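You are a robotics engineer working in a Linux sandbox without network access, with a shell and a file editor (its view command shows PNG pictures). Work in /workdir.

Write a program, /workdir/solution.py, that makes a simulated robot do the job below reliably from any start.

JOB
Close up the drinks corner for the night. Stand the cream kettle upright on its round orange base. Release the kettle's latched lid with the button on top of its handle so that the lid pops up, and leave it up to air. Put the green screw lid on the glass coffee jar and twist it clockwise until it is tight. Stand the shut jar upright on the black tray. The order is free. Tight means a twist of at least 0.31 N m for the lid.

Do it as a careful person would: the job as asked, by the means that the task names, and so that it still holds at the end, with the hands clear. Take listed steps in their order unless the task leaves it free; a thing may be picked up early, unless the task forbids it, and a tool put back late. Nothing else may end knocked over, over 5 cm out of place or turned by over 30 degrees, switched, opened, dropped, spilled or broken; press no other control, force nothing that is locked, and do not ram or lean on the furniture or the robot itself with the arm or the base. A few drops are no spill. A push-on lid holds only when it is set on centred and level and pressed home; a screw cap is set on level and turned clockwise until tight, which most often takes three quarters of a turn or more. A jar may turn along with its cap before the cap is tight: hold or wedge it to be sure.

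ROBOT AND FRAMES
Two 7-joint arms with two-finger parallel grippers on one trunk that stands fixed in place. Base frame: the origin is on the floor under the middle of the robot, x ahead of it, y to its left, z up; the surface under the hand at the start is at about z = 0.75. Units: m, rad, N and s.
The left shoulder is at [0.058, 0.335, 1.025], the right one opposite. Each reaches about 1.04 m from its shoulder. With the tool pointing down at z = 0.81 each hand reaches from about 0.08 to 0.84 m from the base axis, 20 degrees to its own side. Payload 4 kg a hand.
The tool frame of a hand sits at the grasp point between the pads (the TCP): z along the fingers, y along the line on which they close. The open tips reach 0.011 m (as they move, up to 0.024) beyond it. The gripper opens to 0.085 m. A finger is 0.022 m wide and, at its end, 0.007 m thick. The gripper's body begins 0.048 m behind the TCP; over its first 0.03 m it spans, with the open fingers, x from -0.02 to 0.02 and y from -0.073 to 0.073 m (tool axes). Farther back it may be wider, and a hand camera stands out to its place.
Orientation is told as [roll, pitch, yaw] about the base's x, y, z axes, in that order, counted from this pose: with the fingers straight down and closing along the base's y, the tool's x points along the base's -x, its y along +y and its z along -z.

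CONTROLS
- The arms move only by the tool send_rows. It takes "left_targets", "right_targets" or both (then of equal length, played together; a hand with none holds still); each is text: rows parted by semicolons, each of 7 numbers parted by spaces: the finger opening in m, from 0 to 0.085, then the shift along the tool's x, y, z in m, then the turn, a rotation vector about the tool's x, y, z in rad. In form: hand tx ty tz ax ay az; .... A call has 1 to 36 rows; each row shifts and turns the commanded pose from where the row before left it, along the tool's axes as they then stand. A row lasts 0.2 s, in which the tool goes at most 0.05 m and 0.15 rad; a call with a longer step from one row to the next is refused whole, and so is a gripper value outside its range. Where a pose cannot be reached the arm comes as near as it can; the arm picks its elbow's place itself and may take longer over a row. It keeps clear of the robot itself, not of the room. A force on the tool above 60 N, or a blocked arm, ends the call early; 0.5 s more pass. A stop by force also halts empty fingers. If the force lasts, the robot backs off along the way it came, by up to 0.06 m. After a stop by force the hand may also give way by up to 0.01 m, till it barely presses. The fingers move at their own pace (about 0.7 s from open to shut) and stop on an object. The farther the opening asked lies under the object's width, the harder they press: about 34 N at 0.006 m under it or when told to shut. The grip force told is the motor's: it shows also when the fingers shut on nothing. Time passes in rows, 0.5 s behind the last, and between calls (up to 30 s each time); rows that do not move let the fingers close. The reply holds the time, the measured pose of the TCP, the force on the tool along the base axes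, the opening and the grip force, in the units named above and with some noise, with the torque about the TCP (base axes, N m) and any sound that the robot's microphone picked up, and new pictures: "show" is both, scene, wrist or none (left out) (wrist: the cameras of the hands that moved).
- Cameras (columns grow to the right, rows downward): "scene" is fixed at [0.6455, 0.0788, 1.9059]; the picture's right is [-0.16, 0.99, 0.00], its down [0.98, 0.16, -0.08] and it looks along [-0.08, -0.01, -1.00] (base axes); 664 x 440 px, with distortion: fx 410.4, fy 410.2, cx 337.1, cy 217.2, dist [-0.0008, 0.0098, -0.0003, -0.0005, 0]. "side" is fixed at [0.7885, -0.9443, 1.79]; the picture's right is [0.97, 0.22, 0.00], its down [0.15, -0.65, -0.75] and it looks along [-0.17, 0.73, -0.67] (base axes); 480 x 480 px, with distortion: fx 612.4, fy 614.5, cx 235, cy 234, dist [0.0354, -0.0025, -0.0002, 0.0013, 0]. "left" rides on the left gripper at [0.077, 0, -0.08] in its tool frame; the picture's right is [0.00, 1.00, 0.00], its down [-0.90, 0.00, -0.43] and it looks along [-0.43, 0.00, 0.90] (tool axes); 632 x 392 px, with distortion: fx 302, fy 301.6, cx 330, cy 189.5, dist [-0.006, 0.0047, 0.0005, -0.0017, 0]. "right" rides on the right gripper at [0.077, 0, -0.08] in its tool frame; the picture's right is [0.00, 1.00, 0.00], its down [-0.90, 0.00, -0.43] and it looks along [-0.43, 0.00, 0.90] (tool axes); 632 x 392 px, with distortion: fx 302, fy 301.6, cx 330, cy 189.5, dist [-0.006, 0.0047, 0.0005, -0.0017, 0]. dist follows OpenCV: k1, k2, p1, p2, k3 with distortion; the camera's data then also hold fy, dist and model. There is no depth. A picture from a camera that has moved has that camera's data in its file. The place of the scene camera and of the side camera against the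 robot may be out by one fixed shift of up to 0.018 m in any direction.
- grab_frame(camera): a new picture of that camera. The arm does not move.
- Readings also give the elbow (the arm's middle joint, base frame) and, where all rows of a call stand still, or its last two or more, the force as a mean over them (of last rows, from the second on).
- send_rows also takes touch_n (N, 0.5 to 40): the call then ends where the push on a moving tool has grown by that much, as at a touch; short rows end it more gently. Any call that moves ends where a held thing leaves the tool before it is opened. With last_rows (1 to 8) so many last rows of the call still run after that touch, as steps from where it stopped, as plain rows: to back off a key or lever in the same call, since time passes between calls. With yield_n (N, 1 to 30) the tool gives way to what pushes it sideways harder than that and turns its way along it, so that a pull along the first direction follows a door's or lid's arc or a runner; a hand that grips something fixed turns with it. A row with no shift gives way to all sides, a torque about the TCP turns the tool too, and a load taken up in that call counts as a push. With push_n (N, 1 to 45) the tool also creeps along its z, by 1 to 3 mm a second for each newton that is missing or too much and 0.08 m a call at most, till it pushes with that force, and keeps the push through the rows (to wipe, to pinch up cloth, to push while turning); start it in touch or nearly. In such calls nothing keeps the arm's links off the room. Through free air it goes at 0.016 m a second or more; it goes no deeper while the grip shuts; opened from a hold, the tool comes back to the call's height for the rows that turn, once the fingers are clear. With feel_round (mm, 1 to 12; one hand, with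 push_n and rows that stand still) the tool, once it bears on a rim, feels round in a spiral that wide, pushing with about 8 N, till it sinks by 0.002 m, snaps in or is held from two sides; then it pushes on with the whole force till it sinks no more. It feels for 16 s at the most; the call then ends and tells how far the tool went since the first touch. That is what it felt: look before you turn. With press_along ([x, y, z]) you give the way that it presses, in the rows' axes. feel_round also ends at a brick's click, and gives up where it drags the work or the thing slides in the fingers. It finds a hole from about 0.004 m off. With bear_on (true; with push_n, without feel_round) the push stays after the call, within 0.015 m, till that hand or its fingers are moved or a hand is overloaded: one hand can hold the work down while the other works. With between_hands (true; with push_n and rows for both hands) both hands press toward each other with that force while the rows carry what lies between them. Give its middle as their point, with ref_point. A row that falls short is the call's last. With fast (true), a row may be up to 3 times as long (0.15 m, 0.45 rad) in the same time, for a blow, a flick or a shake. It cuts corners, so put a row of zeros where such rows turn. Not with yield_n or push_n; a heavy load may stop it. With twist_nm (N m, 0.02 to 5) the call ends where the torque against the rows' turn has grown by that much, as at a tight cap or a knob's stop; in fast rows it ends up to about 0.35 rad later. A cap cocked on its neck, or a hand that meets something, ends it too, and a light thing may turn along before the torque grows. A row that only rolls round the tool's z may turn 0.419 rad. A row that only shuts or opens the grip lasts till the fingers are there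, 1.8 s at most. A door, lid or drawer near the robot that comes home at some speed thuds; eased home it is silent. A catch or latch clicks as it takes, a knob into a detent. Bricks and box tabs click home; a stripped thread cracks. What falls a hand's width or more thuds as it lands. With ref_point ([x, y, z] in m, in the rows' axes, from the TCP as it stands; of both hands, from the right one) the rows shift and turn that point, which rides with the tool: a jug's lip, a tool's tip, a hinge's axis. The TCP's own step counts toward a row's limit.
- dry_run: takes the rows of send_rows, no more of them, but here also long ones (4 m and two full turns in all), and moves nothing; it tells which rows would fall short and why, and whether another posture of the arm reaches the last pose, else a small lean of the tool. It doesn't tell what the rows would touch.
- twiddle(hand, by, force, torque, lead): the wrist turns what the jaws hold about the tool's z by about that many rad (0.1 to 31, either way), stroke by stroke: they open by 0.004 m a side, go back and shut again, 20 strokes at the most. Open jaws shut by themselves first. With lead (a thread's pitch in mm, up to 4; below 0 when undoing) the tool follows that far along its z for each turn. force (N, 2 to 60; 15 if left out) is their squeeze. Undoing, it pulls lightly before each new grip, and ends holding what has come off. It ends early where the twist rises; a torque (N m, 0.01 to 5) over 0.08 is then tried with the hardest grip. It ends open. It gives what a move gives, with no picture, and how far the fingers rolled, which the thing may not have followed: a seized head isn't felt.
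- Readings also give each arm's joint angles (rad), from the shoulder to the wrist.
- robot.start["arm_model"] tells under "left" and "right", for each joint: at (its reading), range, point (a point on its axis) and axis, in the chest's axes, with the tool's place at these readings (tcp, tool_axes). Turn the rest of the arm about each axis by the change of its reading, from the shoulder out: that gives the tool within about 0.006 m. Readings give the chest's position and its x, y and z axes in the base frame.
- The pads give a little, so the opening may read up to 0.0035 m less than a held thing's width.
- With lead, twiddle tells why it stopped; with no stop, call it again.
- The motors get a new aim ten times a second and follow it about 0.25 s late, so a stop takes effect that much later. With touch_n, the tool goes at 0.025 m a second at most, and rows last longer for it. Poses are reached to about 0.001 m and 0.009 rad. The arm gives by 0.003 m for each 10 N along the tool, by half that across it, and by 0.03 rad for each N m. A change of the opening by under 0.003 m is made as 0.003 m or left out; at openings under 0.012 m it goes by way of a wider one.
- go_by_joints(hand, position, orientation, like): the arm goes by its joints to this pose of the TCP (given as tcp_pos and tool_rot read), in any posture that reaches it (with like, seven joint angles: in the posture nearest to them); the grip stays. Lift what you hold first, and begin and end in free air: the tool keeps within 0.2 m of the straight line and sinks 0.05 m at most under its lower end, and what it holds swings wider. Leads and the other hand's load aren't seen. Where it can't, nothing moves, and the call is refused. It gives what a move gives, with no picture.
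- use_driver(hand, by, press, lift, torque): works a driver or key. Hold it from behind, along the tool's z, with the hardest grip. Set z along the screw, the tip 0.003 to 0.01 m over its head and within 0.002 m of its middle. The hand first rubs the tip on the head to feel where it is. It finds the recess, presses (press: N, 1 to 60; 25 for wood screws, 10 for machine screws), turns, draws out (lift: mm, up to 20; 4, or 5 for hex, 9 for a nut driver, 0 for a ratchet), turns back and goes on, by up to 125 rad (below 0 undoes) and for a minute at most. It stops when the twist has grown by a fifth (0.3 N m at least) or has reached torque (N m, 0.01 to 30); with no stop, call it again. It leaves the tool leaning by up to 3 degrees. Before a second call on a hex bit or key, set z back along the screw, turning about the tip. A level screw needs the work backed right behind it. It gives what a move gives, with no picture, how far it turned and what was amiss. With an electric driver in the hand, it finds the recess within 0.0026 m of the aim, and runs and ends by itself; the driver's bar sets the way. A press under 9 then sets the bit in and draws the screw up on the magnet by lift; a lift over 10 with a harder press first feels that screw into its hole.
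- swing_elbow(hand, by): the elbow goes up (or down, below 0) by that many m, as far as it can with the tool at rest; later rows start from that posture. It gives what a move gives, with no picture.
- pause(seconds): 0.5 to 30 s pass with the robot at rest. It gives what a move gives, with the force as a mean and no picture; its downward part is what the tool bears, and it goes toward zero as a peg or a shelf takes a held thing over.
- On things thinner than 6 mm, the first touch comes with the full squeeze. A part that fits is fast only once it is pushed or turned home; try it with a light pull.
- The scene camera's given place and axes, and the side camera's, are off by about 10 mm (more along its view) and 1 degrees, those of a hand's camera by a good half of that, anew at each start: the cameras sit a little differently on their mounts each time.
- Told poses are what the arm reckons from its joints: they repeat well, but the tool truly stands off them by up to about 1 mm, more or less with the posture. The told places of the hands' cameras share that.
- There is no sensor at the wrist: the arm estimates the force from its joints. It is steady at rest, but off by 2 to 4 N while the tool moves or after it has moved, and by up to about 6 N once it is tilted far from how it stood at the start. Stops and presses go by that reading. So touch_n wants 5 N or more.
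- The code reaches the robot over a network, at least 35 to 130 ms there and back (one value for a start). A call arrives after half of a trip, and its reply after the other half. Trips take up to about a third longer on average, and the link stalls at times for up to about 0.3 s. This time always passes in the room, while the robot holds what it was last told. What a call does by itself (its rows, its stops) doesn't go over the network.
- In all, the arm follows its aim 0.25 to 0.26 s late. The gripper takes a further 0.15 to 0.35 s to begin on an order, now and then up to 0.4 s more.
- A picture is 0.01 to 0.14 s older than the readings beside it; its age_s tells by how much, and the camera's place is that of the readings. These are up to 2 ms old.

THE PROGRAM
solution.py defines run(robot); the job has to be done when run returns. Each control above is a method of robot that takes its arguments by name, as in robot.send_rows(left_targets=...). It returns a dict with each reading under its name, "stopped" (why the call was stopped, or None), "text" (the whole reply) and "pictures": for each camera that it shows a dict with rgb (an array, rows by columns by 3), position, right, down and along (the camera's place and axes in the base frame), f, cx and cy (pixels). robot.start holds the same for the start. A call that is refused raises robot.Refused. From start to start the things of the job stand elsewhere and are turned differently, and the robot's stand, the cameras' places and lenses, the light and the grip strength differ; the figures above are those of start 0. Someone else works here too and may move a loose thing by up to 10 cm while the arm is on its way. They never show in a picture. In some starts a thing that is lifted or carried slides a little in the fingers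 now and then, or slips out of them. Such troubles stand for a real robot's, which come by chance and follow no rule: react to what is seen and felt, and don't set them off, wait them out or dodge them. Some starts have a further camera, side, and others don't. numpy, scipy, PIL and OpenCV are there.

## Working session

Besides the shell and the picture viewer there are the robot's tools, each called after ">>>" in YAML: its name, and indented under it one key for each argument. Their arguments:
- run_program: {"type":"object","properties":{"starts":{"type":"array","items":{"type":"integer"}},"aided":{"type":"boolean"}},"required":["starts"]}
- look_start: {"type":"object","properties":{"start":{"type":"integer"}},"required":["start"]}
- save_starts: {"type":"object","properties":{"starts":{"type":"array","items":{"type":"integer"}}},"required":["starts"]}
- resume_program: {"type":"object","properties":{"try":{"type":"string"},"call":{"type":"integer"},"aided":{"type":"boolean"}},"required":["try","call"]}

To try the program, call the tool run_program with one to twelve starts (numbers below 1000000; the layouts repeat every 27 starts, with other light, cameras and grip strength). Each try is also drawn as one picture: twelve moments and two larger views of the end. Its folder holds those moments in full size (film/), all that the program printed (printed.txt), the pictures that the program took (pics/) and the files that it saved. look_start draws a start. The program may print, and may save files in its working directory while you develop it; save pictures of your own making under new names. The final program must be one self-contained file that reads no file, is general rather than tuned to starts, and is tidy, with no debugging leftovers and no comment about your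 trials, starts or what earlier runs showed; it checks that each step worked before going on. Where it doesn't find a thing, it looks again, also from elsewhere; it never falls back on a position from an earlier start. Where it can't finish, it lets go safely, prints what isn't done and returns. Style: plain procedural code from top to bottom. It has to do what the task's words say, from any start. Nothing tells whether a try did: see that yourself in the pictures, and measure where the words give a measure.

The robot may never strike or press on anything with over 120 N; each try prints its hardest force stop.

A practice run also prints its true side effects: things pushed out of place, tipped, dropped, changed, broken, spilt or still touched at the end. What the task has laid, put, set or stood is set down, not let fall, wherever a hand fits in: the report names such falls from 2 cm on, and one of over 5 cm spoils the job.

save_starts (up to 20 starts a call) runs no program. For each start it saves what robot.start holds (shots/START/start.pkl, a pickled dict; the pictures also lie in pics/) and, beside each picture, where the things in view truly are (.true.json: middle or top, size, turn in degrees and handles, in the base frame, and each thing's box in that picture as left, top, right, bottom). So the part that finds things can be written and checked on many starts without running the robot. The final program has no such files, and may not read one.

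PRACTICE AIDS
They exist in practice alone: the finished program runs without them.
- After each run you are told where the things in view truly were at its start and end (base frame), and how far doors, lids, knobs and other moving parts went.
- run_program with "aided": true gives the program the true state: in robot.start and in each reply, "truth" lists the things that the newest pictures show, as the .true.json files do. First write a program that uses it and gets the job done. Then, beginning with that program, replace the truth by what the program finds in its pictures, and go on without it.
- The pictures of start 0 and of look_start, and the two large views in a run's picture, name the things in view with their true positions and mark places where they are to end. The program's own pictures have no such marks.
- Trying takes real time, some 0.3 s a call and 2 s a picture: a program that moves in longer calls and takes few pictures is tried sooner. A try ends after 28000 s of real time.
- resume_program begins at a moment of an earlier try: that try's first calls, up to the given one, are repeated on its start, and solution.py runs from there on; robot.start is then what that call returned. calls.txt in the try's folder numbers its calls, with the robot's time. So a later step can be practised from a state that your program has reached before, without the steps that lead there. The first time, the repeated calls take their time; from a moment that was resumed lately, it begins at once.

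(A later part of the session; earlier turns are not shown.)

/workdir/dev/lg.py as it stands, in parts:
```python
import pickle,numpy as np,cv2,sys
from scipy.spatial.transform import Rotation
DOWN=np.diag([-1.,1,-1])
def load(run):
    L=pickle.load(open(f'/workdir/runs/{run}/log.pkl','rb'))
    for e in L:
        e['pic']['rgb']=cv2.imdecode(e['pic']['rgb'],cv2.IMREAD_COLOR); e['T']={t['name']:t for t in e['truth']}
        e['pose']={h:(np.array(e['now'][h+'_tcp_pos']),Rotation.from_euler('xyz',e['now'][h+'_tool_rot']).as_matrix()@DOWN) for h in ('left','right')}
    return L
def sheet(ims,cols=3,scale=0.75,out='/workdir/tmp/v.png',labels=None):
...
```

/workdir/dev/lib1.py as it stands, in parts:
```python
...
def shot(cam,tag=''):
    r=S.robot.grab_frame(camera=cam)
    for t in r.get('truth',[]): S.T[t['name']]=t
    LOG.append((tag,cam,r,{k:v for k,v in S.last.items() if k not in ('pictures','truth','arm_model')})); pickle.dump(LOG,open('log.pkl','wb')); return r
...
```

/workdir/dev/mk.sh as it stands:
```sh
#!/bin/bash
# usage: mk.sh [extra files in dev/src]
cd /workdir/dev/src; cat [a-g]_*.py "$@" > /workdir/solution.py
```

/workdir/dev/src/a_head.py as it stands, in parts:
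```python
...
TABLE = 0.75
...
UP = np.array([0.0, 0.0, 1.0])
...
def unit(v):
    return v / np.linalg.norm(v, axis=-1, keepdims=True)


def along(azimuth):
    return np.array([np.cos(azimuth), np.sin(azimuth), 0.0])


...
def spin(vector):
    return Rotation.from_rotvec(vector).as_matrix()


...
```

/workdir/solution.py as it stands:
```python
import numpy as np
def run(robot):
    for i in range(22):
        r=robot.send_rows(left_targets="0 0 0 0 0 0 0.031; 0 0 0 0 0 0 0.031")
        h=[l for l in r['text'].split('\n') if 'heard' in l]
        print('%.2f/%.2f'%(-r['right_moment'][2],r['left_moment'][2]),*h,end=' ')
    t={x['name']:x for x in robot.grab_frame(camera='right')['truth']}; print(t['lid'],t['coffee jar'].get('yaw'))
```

View /workdir/tmp/v.png

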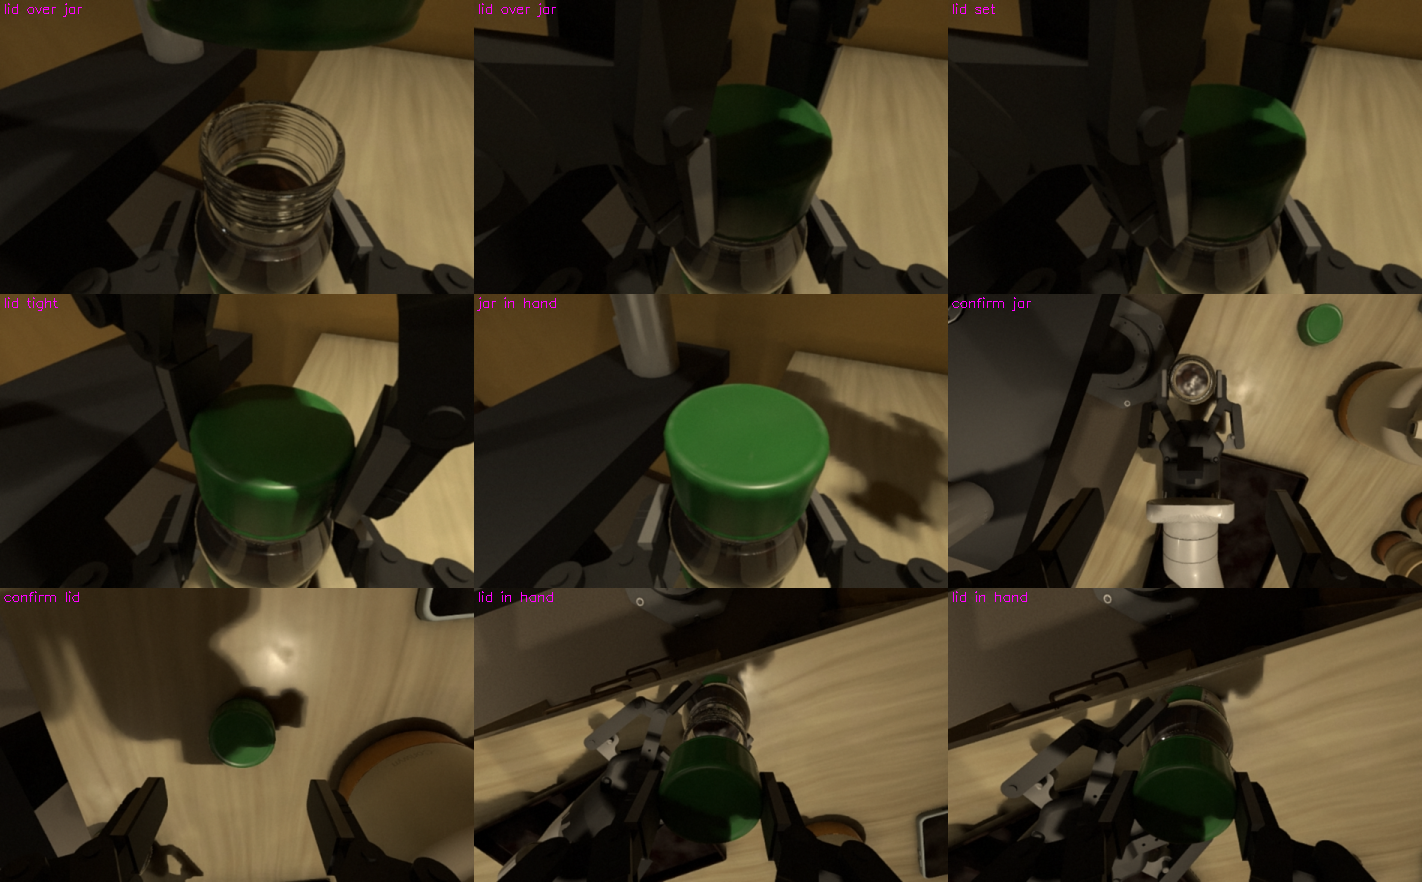

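```bash
cd /workdir && python - <<'E'
import sys; sys.path.insert(0,'/workdir/dev')
from lg import *
ims=[]
for r,i in (('022_start2',1),('023_start20',1),('023_start8',0),('023_start11',1),('023_start26',1)):
    e=load(r)[i]; im=e['pic']['rgb'][:260]; l=np.log(cv2.GaussianBlur(im.astype(np.float32),(0,0),1)+6)
    g=lambda a,s:np.dstack([np.clip(128+(a-np.median(a))*s,0,255).astype(np.uint8)]*3)
    ims+=[im,g(l[...,1]-l[...,0],250),g(l[...,2]-l[...,1],400)]
sheet(ims,3,0.75)
E
```

```text
(no output)
```

View /workdir/tmp/v.png

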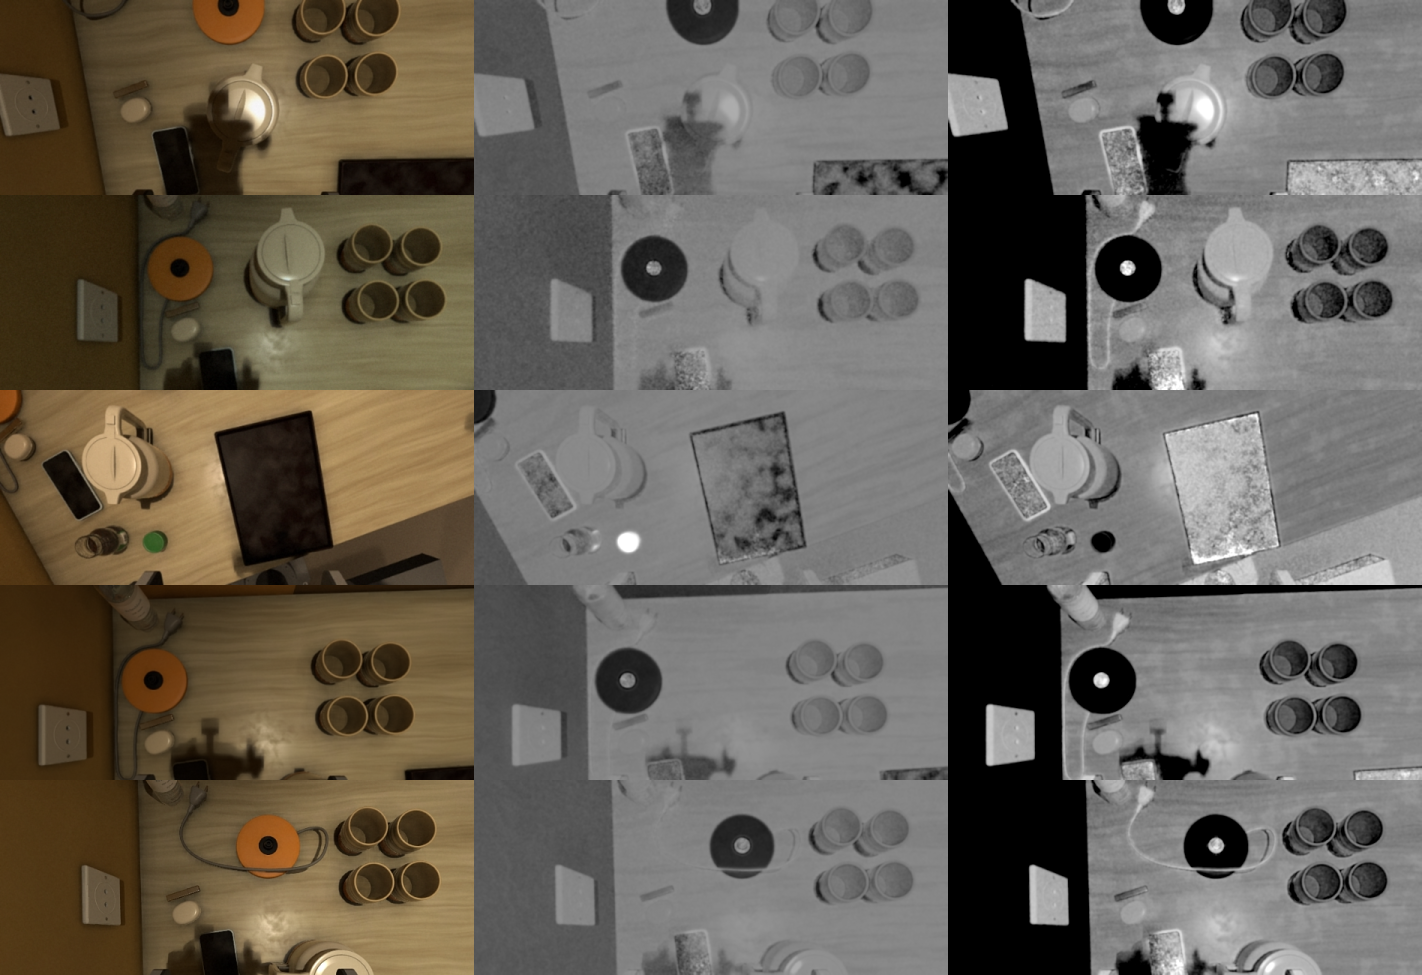

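```bash
cd /workdir && python - <<'E'
import sys; sys.path.insert(0,'/workdir/dev')
from lg import *
def px(pic,X):
    A=np.array([pic['right'],pic['down'],pic['along']]); v=A@(np.array(X)-pic['position']); return int(pic['cx']+pic['f']*v[0]/v[2]),int(pic['cy']+pic['f']*v[1]/v[2])
ims=[]
def crop(e,X,h):
    u,v=px(e['pic'],X); im=cv2.copyMakeBorder(e['pic']['rgb'],100,100,100,100,0); c=im[v+100-h:v+100+h,u+100-h:u+100+h]
    return (255*(cv2.resize(c,(250,250),interpolation=cv2.INTER_CUBIC)/255.)**0.7).astype(np.uint8)
R=('022_start2','023_start4','023_start5','023_start8','023_start11','023_start14')
Ls=[load(r) for r in R]
for tag,k,h in (('survey',0,55),('locate jar',0,50),('confirm jar',0,50)):
  for L in Ls:
    c=[e for e in L if 'coffee jar' in e['T']][0]['T']['coffee jar']['centre']
    e=[e for e in L if e['tag']==tag][k]; ims.append(crop(e,[c[0],c[1],0.83],h))
for L in Ls:
    e=[e for e in L if e['tag']=='locate kettle'][0]; c=e['T']['electric kettle']['centre']; ims.append(crop(e,[c[0],c[1],0.895],100))
sheet(ims,6,1)
E
```

```text
(no output)
```

View /workdir/tmp/v.png

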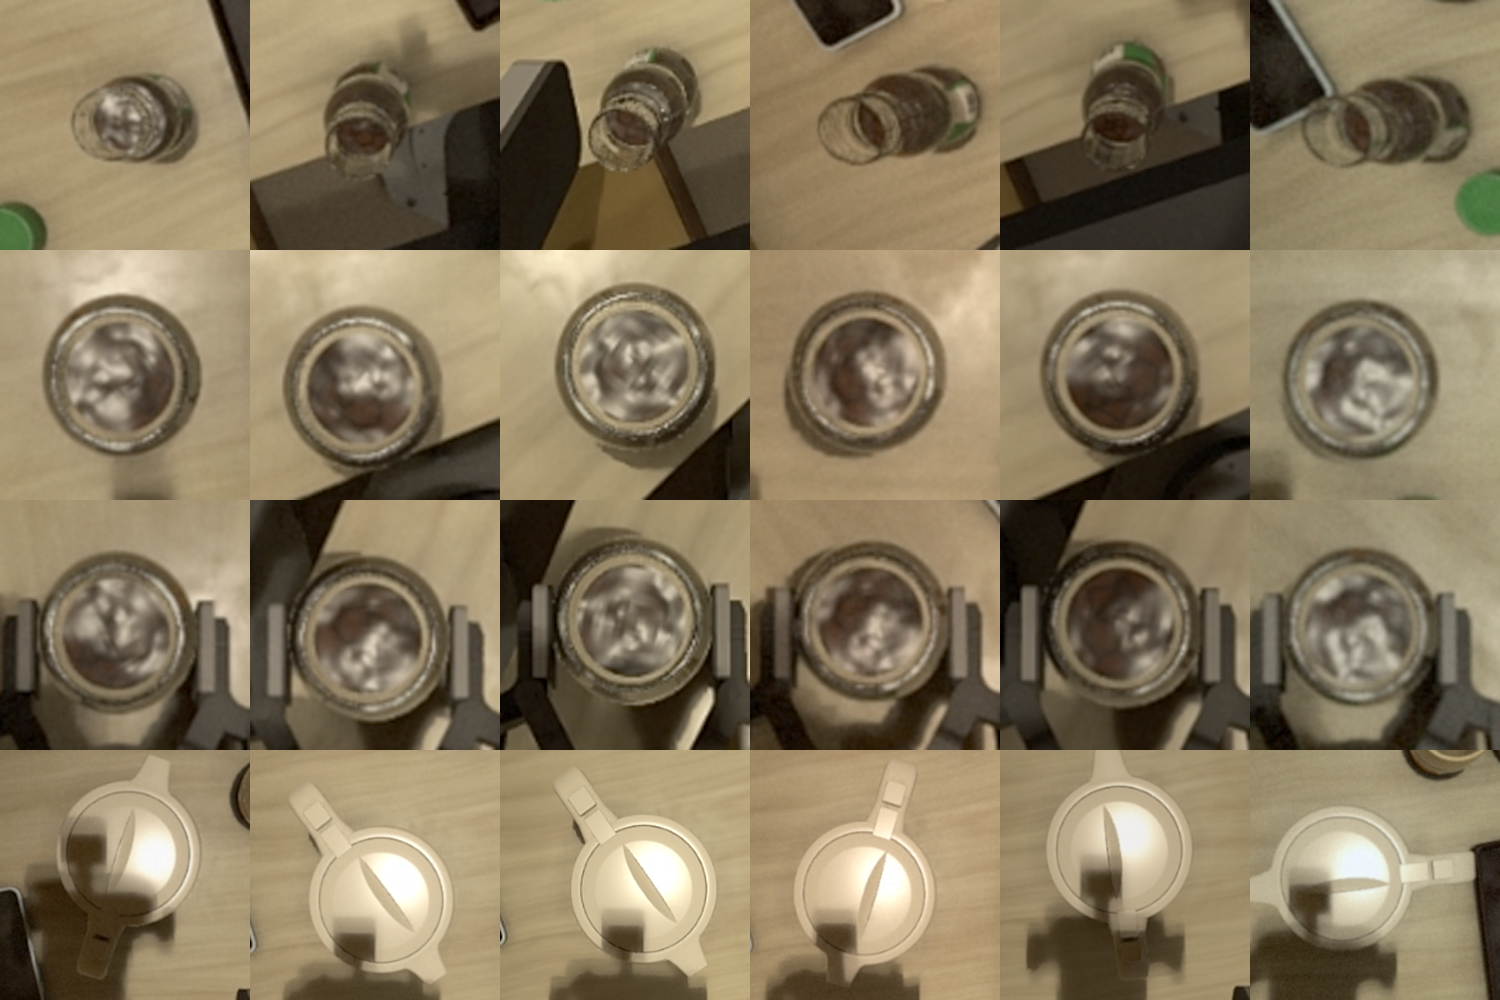

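```bash
cd /workdir && git init -q 2>/dev/null; mv dev/src/d_see.py dev/src/d2_look.py && sed -i 's/\[a-g\]_\*.py/[a-g]*_*.py/' dev/mk.sh && cat > dev/src/d1_match.py <<'E'
# ---------------------------------------------------------------- finding things in pictures

# What marks an edge: weights on the logarithms of red, green and blue, inside minus outside.
GREEN, ORANGE = np.array([-5.0, 5.0, 0.0]), np.array([5.0, -5.0, 0.0])
DARK, PALE = np.array([-1.0, -1.0, -1.0]), np.array([0.0, -1.0, 9.0])


def outline(points, normals, colour, either=-1.0, line=False):
    """Points on an edge, in mm, in layers of which the one seen outermost counts. The reverse contrast
    counts either times; a line has the colour against both its sides."""
    return SimpleNamespace(points=np.array(points) / 1000, normals=np.array(normals), colour=colour, either=either, line=line)


def circles(profile, colour, count=36, **how):
    """The outline of a round body, from the radii and heights of its profile."""
    normals = np.array([along(a) for a in np.arange(count) * 2 * np.pi / count])
    return outline([radius * normals + height * UP for radius, height in profile], normals, colour, **how)


def edges(sides, heights, colour, count=8, **how):
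    """Straight edges (x, y, to x, y) that have the thing on their left."""
    points = np.vstack([np.linspace((x, y, 0), (to_x, to_y, 0), 2 * count + 1)[1::2] for x, y, to_x, to_y in sides])
    normals = np.repeat([unit(np.array([to_y - y, x - to_x, 0.0])) for x, y, to_x, to_y in sides], count, 0)
    return outline([points + height * UP for height in heights], normals, colour, **how)


def box(x, y, half_x, half_y):
    corners = [(x + a * half_x, y + b * half_y) for a, b in ((1, 1), (-1, 1), (-1, -1), (1, -1))]
    return [(*a, *b) for a, b in zip(corners, corners[1:] + corners[:1])]


SHAPES = {
    "lid": [circles([(26.5, 1), (26.5, 24.5)], GREEN)],
    "jar": [circles([(32, 4), (32, 62)], DARK), circles([(22, 6), (22, 70)], DARK), circles([(23, 107)], DARK, line=True)],
    "tray": [edges(box(0, 0, 161, 112), (0, 20), DARK)],
    "base": [circles([(62, 2), (62, 14)], ORANGE, 48), circles([(18, 16), (18, 25)], -ORANGE, 16)],
    "rim": [circles([(51, 146)], PALE, 48, either=0.5), circles([(45, 147)], 3 * DARK, 48, line=True)]}
SHAPES["kettle"] = SHAPES["rim"] + [edges([(54, -10, 100, -10), (100, 10, 54, 10)], (144,), PALE, 12, either=0.7)]


def view_of(shot, mount=np.zeros(6)):
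    """A camera's picture without distortion, and where it was taken from, given the error of its mount."""
    focal, centre = np.array([shot["f"], shot.get("fy", shot["f"])]), np.array([shot["cx"], shot["cy"]])
    matrix = np.array([[focal[0], 0, centre[0]], [0, focal[1], centre[1]], [0, 0, 1]])
    rgb = cv2.undistort(np.float32(shot["rgb"]), matrix, np.array(shot.get("dist", np.zeros(5)), float))
    axes = np.array([shot["right"], shot["down"], shot["along"]])
    return SimpleNamespace(rgb=rgb, focal=focal, centre=centre, blurred={},
                           position=shot["position"] + mount[:3] @ axes, axes=spin(mount[3:]) @ axes)


def pixels(view, points, mount=np.zeros(6)):
    local = ((points - view.position) @ view.axes.T - mount[:3]) @ spin(mount[3:]).T
    return local[..., :2] / local[..., 2:].clip(0.01) * view.focal + view.centre


def colours(view, points, blur):
    """The logarithms of the colours seen at points; not a number outside the picture."""
    if blur not in view.blurred:
        view.blurred[blur] = np.log(cv2.GaussianBlur(view.rgb, (0, 0), blur) + 4)
    return cv2.remap(view.blurred[blur], np.float32(pixels(view, points)), None, cv2.INTER_LINEAR, borderValue=(np.nan,) * 3)


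def agreement(shape, views, places, step):
    """For each place, from 0 to 1: how well the shape's outlines lie on edges in the views, give or take a step."""
    total, seen, whole = 0.0, 0.0, sum(len(part.normals) for part in shape)
    turns = spin(-places[:, 3:] * UP)
    for view in views:
        pixel = np.median(np.linalg.norm(places[:, :3] + 0.05 * UP - view.position, axis=1)) / view.focal[0]
        gap = max(0.7 * step, 1.3 * pixel)
        for part in shape:
            points, normals = places[:, None, None, :3] + part.points @ turns[:, None], part.normals @ turns
            rays = points - view.position
            layer = ((rays * normals[:, None]).sum(3) / np.abs(rays[..., 2])).argmax(1)
            points = np.take_along_axis(points, layer[:, None, :, None], 1)[:, 0]
            inside, middle, outside = (colours(view, points + k * gap * normals, round(0.5 * gap / pixel, 1)) @ part.colour
                                       for k in (-1, 0, 1))
            contrast = middle - (inside + outside) / 2 if part.line else inside - outside
            contrast = np.maximum(contrast, -part.either * contrast)
            total = total + np.nansum(contrast / (1 + np.abs(contrast)), 1)
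            seen = seen + np.isfinite(contrast).sum(1)
    return total / np.maximum(seen, 0.8 * whole)


def grid(middle, span, step):
    """Places round a middle, as far as the span in x, y, z and azimuth."""
    steps = [size * np.arange(-int(half / size), int(half / size) + 1) for half, size in zip(span, step * np.array([1, 1, 1, 10]))]
    return middle + np.stack(np.meshgrid(*steps), -1).reshape(-1, 4)


def fit(name, views, guess, span, step=0.004, tries=3):
    """The place near a guess where a shape agrees best with the views, and that agreement."""
    places = grid(guess, span, step)
    scores = np.concatenate([agreement(SHAPES[name], views, some, step) for some in np.array_split(places, len(places) // 4000 + 1)])
    found = []
    for _ in range(tries):
        place, fine = places[scores.argmax()], step
        scores[np.abs((places - place) / [1, 1, 1, 10]).max(1) < 2.5 * step] = -1
        while fine > 0.0003:
            fine /= 2
            near = grid(place, np.sign(span) * 2.1 * fine * np.array([1, 1, 1, 10]), fine)
            rated = agreement(SHAPES[name], views, near, fine)
            place = near[rated.argmax()]
        found.append((place, rated.max()))
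    return max(found, key=lambda candidate: candidate[1])


def mount_error(views, lids):
    """How the camera sits on its mount, from where it saw the one lid from several sides; and the misfit in pixels."""
    spots = [pixels(view, lid[:3] + 0.02 * UP) for view, lid in zip(views, lids)]

    def misses(unknown):
        lid = np.r_[unknown[6:], TABLE + 0.02]
        return np.r_[np.ravel([pixels(view, lid, unknown[:6]) - spot for view, spot in zip(views, spots)]) / 0.4,
                     unknown[:6] / [0.003, 0.003, 0.005, 0.006, 0.006, 0.006]]

    best = least_squares(misses, np.r_[np.zeros(6), lids[0][:2]], x_scale=0.001)
    return best.x[:6], 0.4 * np.abs(best.fun[:-6]).max()


E
sed -i 's/^from scipy.spatial.transform/from scipy.optimize import least_squares\nfrom scipy.spatial.transform/' dev/src/a_head.py; dev/mk.sh z_truth.py
cat > dev/vis.py <<'E'
import sys,glob,os,time; sys.path.insert(0,'/workdir/dev'); sys.path.insert(0,'/workdir')
from lg import *
import solution as Z
np.set_printoptions(precision=1,suppress=True,linewidth=220)
NAMES={'lid':'lid','jar':'coffee jar','tray':'leather tray','base':'kettle base','kettle':'electric kettle'}
def runs(pat='02[23]_*'): return [os.path.basename(os.path.dirname(p)) for p in sorted(glob.glob(f'/workdir/runs/{pat}/log.pkl'))]
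def truth(L,i,name):
    for j in sorted(range(len(L)),key=lambda j:abs(j-i+0.1)):
        T=L[j]['T']
        if NAMES[name] in T:
            t=T[NAMES[name]]; c=np.array(t.get('centre',t.get('top')),float); yaw=np.radians(t.get('yaw',0))
            if name=='kettle': c=np.array(T['kettle lid']['centre']) if 'kettle lid' in T and T['kettle lid']['centre'][2]-c[2]<0.09 else c-0.017*Z.along(yaw)
            return np.r_[c[:2],t['foot_top_z'][0] if name in('kettle','jar','lid') else 0.75,yaw]
XY=np.array([1,1,0,0.])
def calib(L):
    I=[i for i,e in enumerate(L) if e['tag']=='calib']
    if not I: return np.zeros(6),0
    V=[Z.view_of(L[i]['pic']) for i in I]; g=truth(L,I[0],'lid'); F=[Z.fit('lid',[v],g,0.02*XY) for v in V]
    return Z.mount_error(V,[f[0] for f in F])
def draw(view,name,place,zoom=2,half=None):
    im=(255*(view.rgb.clip(0,255)/255)**0.7).astype(np.uint8); im=cv2.resize(im,None,fx=zoom,fy=zoom,interpolation=cv2.INTER_CUBIC); A=[]
    for part in Z.SHAPES[name]:
        Rz=Z.spin(-place[3]*Z.UP); P=place[:3]+part.points@Rz; N=part.normals@Rz; r=P-view.position; l=((r*N).sum(2)/np.abs(r[...,2])).argmax(0); P=P[l,np.arange(len(l))]
        for u in (Z.pixels(view,P)+0.5)*zoom-0.5: cv2.circle(im,tuple(int(round(x)) for x in u),1,(255,0,255),-1); A.append(u)
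    if half:
        c=((np.min(A,0)+np.max(A,0))/2).astype(int).clip(0,np.array(im.shape[1::-1])); im=cv2.copyMakeBorder(im,half,half,half,half,0)[c[1]:c[1]+2*half,c[0]:c[0]+2*half]
    return im
if __name__=='__main__':
  for r in runs(*sys.argv[1:2]):
    L=load(r); t=time.time(); m,res=calib(L); print(r,m[:3]*1000,np.degrees(m[3:])*10,'res %.2f'%res,'%.1fs'%(time.time()-t))
    out=[]
    for i,e in enumerate(L):
        w=e['tag'].split()
        if w[0] in('locate','confirm') and e['cam']=='left':
            n=w[1]; g=truth(L,i,n); v=Z.view_of(e['pic'],m)
            if n=='jar' and g[2]>0.752: continue
            if n=='kettle' and i==len(L)-1: continue
            p,s=Z.fit(n,[v],g+[0.003,-0.002,0,0.02*(n in('kettle','tray'))],[0.02,0.02,0,0.2*(n in('kettle','tray'))]); d=p-g
            out.append('%s%s %.1f,%.1f%s %.2f'%(w[0][0],n[0].upper(),d[0]*1000,d[1]*1000,',%.1f°'%np.degrees(d[3]) if n=='kettle' else '',s))
    print('   ',' | '.join(out))
E
python dev/vis.py
```

```text
022_start12 [-4.2 -0.9  0.3] [ 0.2 -0.1 -2.4] res 0.32 0.3s
    lL 0.2,0.7 0.43 | cL 2.5,1.5 0.25 | lJ 1.5,-1.5 0.29 | lJ 1.2,-1.3 0.27 | cJ 2.0,-1.0 0.26 | lT 2.0,0.5 0.61
022_start2 [ 4.3 -1.8  1.5] [ 0.2 -1.3  2.9] res 0.36 0.2s
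    lL 1.0,-1.8 0.39 | cL 1.5,2.5 0.24 | lJ 1.8,-1.0 0.31 | lJ 1.0,-0.5 0.30 | cJ -0.8,0.5 0.20 | lT 2.0,-3.3 0.37 | lB 7.2,-1.0 0.17 | lK -6.2,-4.3,7.7° 0.37 | cB 1.0,-1.0 0.22 | lB -5.5,-0.3 0.19 | lK 0.2,-3.5,8.3° 0.40 | cK -11.2,0.8,-6.3° 0.40 | lK 2.8,-0.3,1.9° 0.43 | cK 0.8,-1.0,-1.1° 0.40
022_start3 [ 1.1 -1.7  8.6] [1.3 0.5 0.7] res 0.39 0.2s
    lL 0.2,-0.8 0.54 | cL -0.5,0.0 0.46 | lJ -0.5,-1.5 0.39 | lJ -1.5,0.3 0.38 | cJ -2.0,0.5 0.26 | lT -0.5,-2.3 0.69 | lB 8.8,2.8 0.17 | lK 0.5,-0.8,0.1° 0.58 | cK 27.5,-1.5,0.3° 0.38 | lB -9.2,4.0 0.18 | lK 0.2,-0.3,0.1° 0.57 | cK -1.5,17.5,6.9° 0.31
023_start11 [ 2.2  0.9 -0.5] [-0.4 -1.   0.4] res 0.45 0.2s
    lJ 2.7,0.3 0.32 | lJ 1.5,0.8 0.26 | cJ 1.5,0.5 0.22 | cL -1.0,-1.3 0.47 | lT 1.2,-1.0 0.60 | lB -8.8,0.8 0.18 | lK -1.2,0.8,12.2° 0.42 | cK 0.5,-1.5,-4.0° 0.40 | lB 1.8,8.8 0.18 | lK 0.5,0.3,-1.0° 0.44 | cK 1.5,-2.8,-10.7° 0.43 | lK -0.2,-1.5,-1.9° 0.57 | cK -0.5,-2.2,-5.4° 0.51
023_start14 [ 4.3 -0.6 -4.9] [-0.2 -4.4 -0.9] res 0.35 0.1s
    lJ -0.2,2.0 0.26 | cL 1.0,2.5 0.31 | lJ 0.0,2.2 0.24 | cJ 0.5,-1.7 0.15 | lT 0.5,0.5 0.74 | lB -5.0,-6.5 0.21 | lK 0.5,3.3,-0.1° 0.43 | cK 2.2,2.0,-5.9° 0.41
023_start20 [0. 0. 0.] [0. 0. 0.] res 0.00 0.0s
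    
023_start24 [ 1.5 -4.5  1.3] [-0.3 -0.4 -0.1] res 0.33 0.2s
    lJ 0.3,1.3 0.29 | lJ 0.2,0.0 0.20 | cJ 19.5,-8.8 0.10 | cL 0.5,-2.5 0.38 | lT -1.0,-3.5 0.61 | lB 10.8,0.5 0.15 | lK 0.2,-0.5,0.7° 0.61 | cK -2.8,2.3,-11.6° 0.31 | lB -9.8,3.0 0.15 | lK 0.2,-0.8,0.1° 0.62 | cB 7.0,3.0 0.16 | lB 7.0,6.3 0.15 | lK 0.5,-0.5,1.4° 0.62 | cK 13.8,1.3,-12.9° 0.26 | lK 1.0,-0.8,16.9° 0.54 | cK -0.5,-5.8,-2.0° 0.34
023_start26 [-3.4 -0.9 -0.6] [ 1.7  0.6 -1.1] res 0.32 0.1s
    lJ -1.7,0.5 0.23
023_start4 [ 4.3 -2.8 -2.6] [-3.6 -3.1  3.2] res 0.69 0.2s
    lJ 3.2,0.2 0.24 | lJ -0.8,1.2 0.23 | cJ -1.0,1.2 0.18 | cL 1.0,1.8 0.49 | lT 1.2,0.0 0.50 | lB -8.8,3.0 0.19 | lK 0.5,3.3,-1.7° 0.40 | cK -1.0,0.8,-1.3° 0.54 | lB 7.0,7.3 0.15 | lK 0.0,2.8,0.0° 0.41 | cK 0.0,6.3,10.5° 0.32 | lK 0.8,1.3,-1.6° 0.47 | cK 1.2,3.2,-0.9° 0.50
023_start5 [-1.2  2.5 -1.8] [1.2 1.8 0.3] res 0.32 0.2s
    lJ -0.7,-2.3 0.24 | lJ 0.5,1.3 0.23 | cJ 15.3,-1.8 0.14 | cL 0.5,0.0 0.44 | lT -0.8,-3.5 0.52 | lB -9.5,-0.3 0.19 | lK 0.5,-1.0,-0.1° 0.51 | cK -3.5,-2.3,-0.6° 0.56 | lB -8.0,-1.7 0.15 | lK 0.2,-1.0,-0.7° 0.53 | cK 1.2,-5.3,3.6° 0.28 | lK 0.2,-1.5,-0.4° 0.62 | cK 0.8,-2.5,-0.3° 0.63
023_start8 [ 1.4  2.9 -4.3] [-1.9 -2.3 -3.1] res 0.43 0.1s
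    lJ -0.5,2.0 0.27 | cL 0.0,0.5 0.31 | lJ -0.2,1.7 0.28 | cJ -0.8,2.0 0.17 | lT 5.7,2.0 0.45 | lB -6.0,-4.5 0.17 | lK -0.8,1.8,0.0° 0.39 | cK 7.8,-2.3,0.1° 0.43 | lB -6.0,-0.5 0.17 | lK -0.8,2.5,0.3° 0.40 | cK 3.7,1.0,-5.2° 0.41
```

```bash
cd /workdir && cat > tmp/ov.py <<'E'
import sys; sys.path.insert(0,'/workdir/dev')
from vis import *
L=load('022_start3'); m,_=calib(L); ims=[]
def one(i,n,z,h=250):
    v=Z.view_of(L[i]['pic'],m); ims.append(draw(v,n,truth(L,i,n),z,h))
T=[e['tag'] for e in L]; print(T, L[14]['T']['kettle base'])
one(T.index('locate lid'),'lid',6); one(3,'lid',6); one(T.index('locate jar'),'jar',6); one(T.index('locate base'),'base',3); one(T.index('locate kettle'),'kettle',2.6); one(len(T)-1-T[::-1].index('confirm kettle'),'kettle',1.5)
sheet(ims,3,1)
E
python tmp/ov.py
```

```text
['survey', 'survey', 'calib', 'calib', 'calib', 'calib', 'calib', 'locate lid', 'confirm lid', 'locate jar', 'locate jar', 'confirm jar', 'lid in hand', 'locate tray', 'locate base', 'locate kettle', 'confirm kettle', 'locate base', 'locate kettle', 'confirm kettle', 'kettle closed', 'kettle over'] {'name': 'kettle base', 'centre': [0.873, 0.234, 0.764], 'size': [0.138, 0.138, 0.029], 'yaw': -147.0, 'tilt': 0, 'foot_top_z': [0.75, 0.779]}
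```

View /workdir/tmp/v.png

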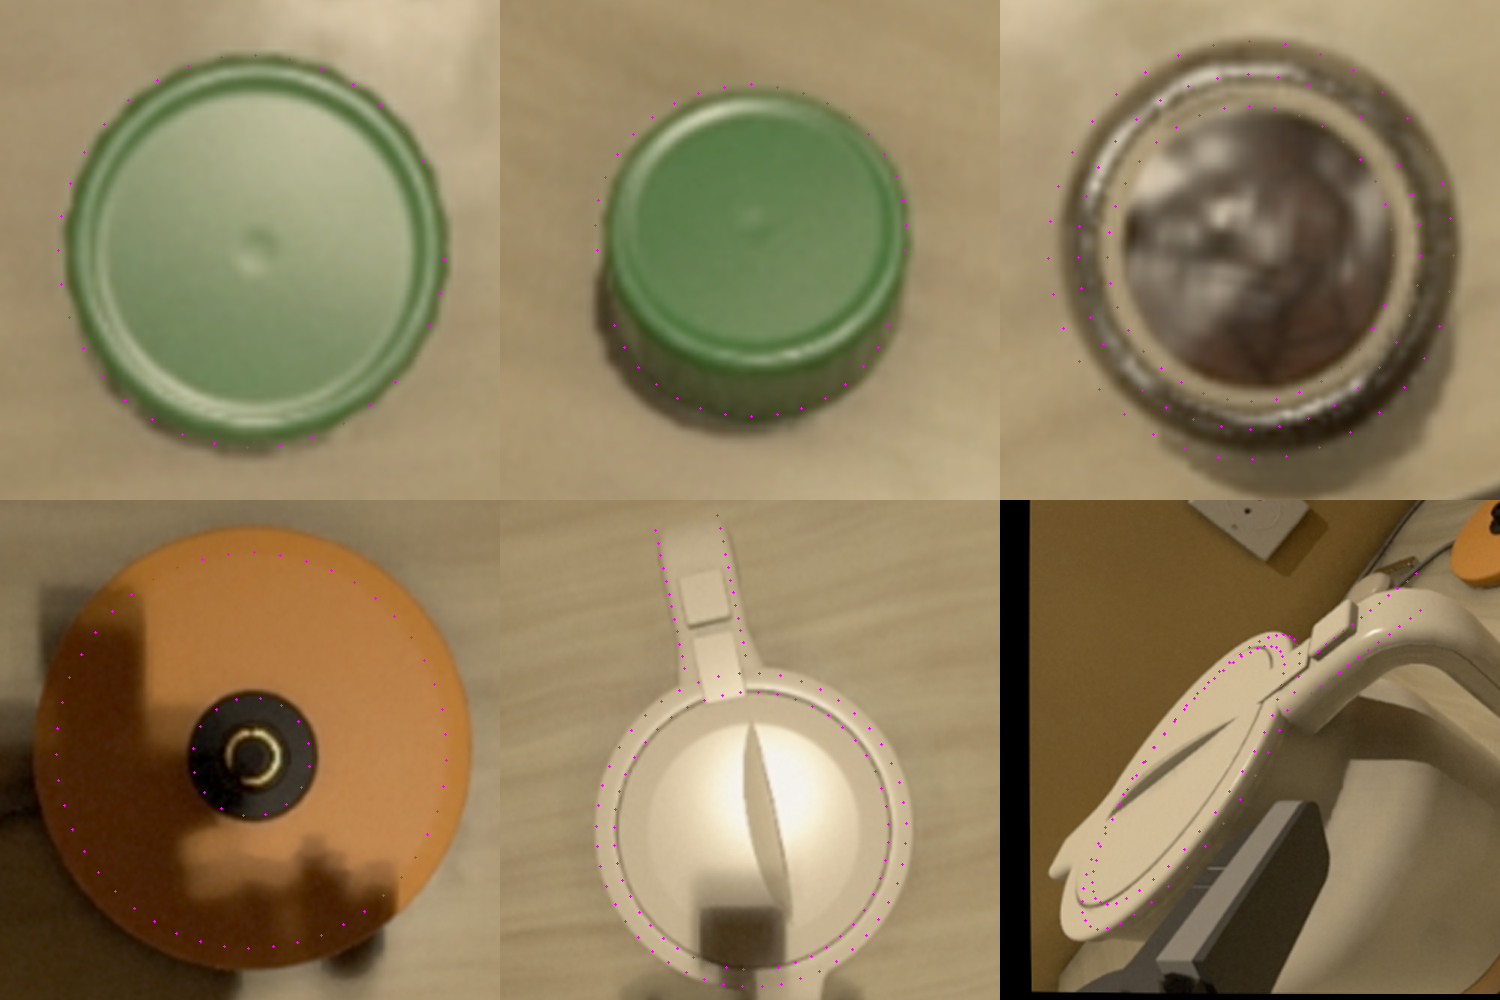

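```bash
cd /workdir && cat > tmp/dims.py <<'E'
import sys; sys.path.insert(0,'/workdir/dev')
from vis import *
D={}
for r in runs():
    L=load(r); m,_=calib(L)
    for i,e in enumerate(L):
        w=e['tag'].split()
        if e['cam']!='left': continue
        if w[0]=='calib': w=['locate','lid']
        if w[0] in('locate','confirm'):
            g=truth(L,i,w[1])
            if (w[1]=='jar' and g[2]>0.752) or (w[1]=='kettle' and i==len(L)-1): continue
            v=Z.view_of(e['pic'],m); ob=np.degrees(np.arccos(-Z.unit(g[:3]+0.05*Z.UP-v.position)[2]))
            D.setdefault(w[1],[]).append((v,g,ob))
def rate(name,part,sel):
    S=[]
    for v,g,ob in D[name]:
        if sel(ob):
            P=Z.grid(g,[0.0031,0.0031,0,0],0.0005); S.append(Z.agreement([part],[v],P,0.0003).max()); v.blurred.clear() if len(v.blurred)>2 else 0
    return np.mean(S)
def scan(label,name,make,vals,sel=lambda ob:True): print(label,' '.join('%g:%.2f'%(x,rate(name,make(x),sel)) for x in vals))
top=lambda ob:ob<12; obl=lambda ob:ob>=18
C=Z.circles
if __name__=='__main__':
  scan('lid r','lid',lambda x:C([(x,1),(x,24.5)],Z.GREEN),[25,25.5,26,26.5,27],top)
  scan('lid h','lid',lambda x:C([(26,1),(26,x)],Z.GREEN),[22,23,24,25,26],obl)
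  scan('lid foot','lid',lambda x:C([(x,0.5),(26,24)],Z.GREEN),[25,26,26.5,27,28],obl)
  scan('base r','base',lambda x:C([(x,2),(x,14)],Z.ORANGE),[67.5,68,68.5,69,69.5,70])
  scan('base h','base',lambda x:C([(68.5,2),(68.5,x)],Z.ORANGE),[10,12,14,16],obl)
  scan('plug r','base',lambda x:C([(x,16),(17,25)],-Z.ORANGE),[18,19,19.5,20,20.5,21])
  scan('jar r','jar',lambda x:C([(x,4),(x,62)],Z.DARK),[30,30.5,31,31.5,32,32.5],top)
  scan('coffee','jar',lambda x:C([(x,70)],Z.DARK),[19.5,20,20.5,21,21.5,22],top)
  scan('neck in','jar',lambda x:C([(x,107)],-Z.DARK),[19.5,20,20.5,21,21.5,22],top)
  scan('rim r','kettle',lambda x:C([(x,142)],Z.PALE,48,either=0.5),[51,51.5,52,52.5,53,54],top)
  scan('ring r','kettle',lambda x:C([(x,143)],3*Z.DARK,48,line=True),[44,44.5,45,45.5,46],top)
  scan('ring h','kettle',lambda x:C([(45,x)],3*Z.DARK,48,line=True),[140,141,142,143,144,145,146],obl)
  scan('rim h','kettle',lambda x:C([(52.5,x)],Z.PALE,48,either=0.5),[138,140,141,142,143,144,146],obl)
E
python tmp/dims.py
```

```text
lid r 25:0.49 25.5:0.53 26:0.54 26.5:0.50 27:0.43
lid h 22:0.42 23:0.43 24:0.43 25:0.43 26:0.42
lid foot 25:0.42 26:0.43 26.5:0.42 27:0.41 28:0.38
base r 67.5:0.37 68:0.41 68.5:0.44 69:0.46 69.5:0.46 70:0.45
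base h 10:nan 12:nan 14:nan 16:nan
plug r 18:0.61 19:0.52 19.5:0.42 20:0.35 20.5:0.31 21:0.28
jar r 30:0.43 30.5:0.52 31:0.55 31.5:0.52 32:0.48 32.5:0.43
coffee 19.5:0.33 20:0.34 20.5:0.34 21:0.32 21.5:0.28 22:0.20
neck in 19.5:0.29 20:0.36 20.5:0.45 21:0.49 21.5:0.52 22:0.55
rim r 51:0.63 51.5:0.64 52:0.65 52.5:0.65 53:0.63 54:0.55
ring r 44:0.37 44.5:0.41 45:0.42 45.5:0.35 46:0.22
ring h 140:0.11 141:0.11 142:0.11 143:0.11 144:0.12 145:0.12 146:0.13
rim h 138:0.34 140:0.36 141:0.38 142:0.40 143:0.42 144:0.45 146:0.51
numpy/_core/fromnumeric.py:3860: RuntimeWarning: Mean of empty slice.
  return _methods._mean(a, axis=axis, dtype=dtype,
numpy/_core/_methods.py:144: RuntimeWarning: invalid value encountered in scalar divide
  ret = ret.dtype.type(ret / rcount)
```

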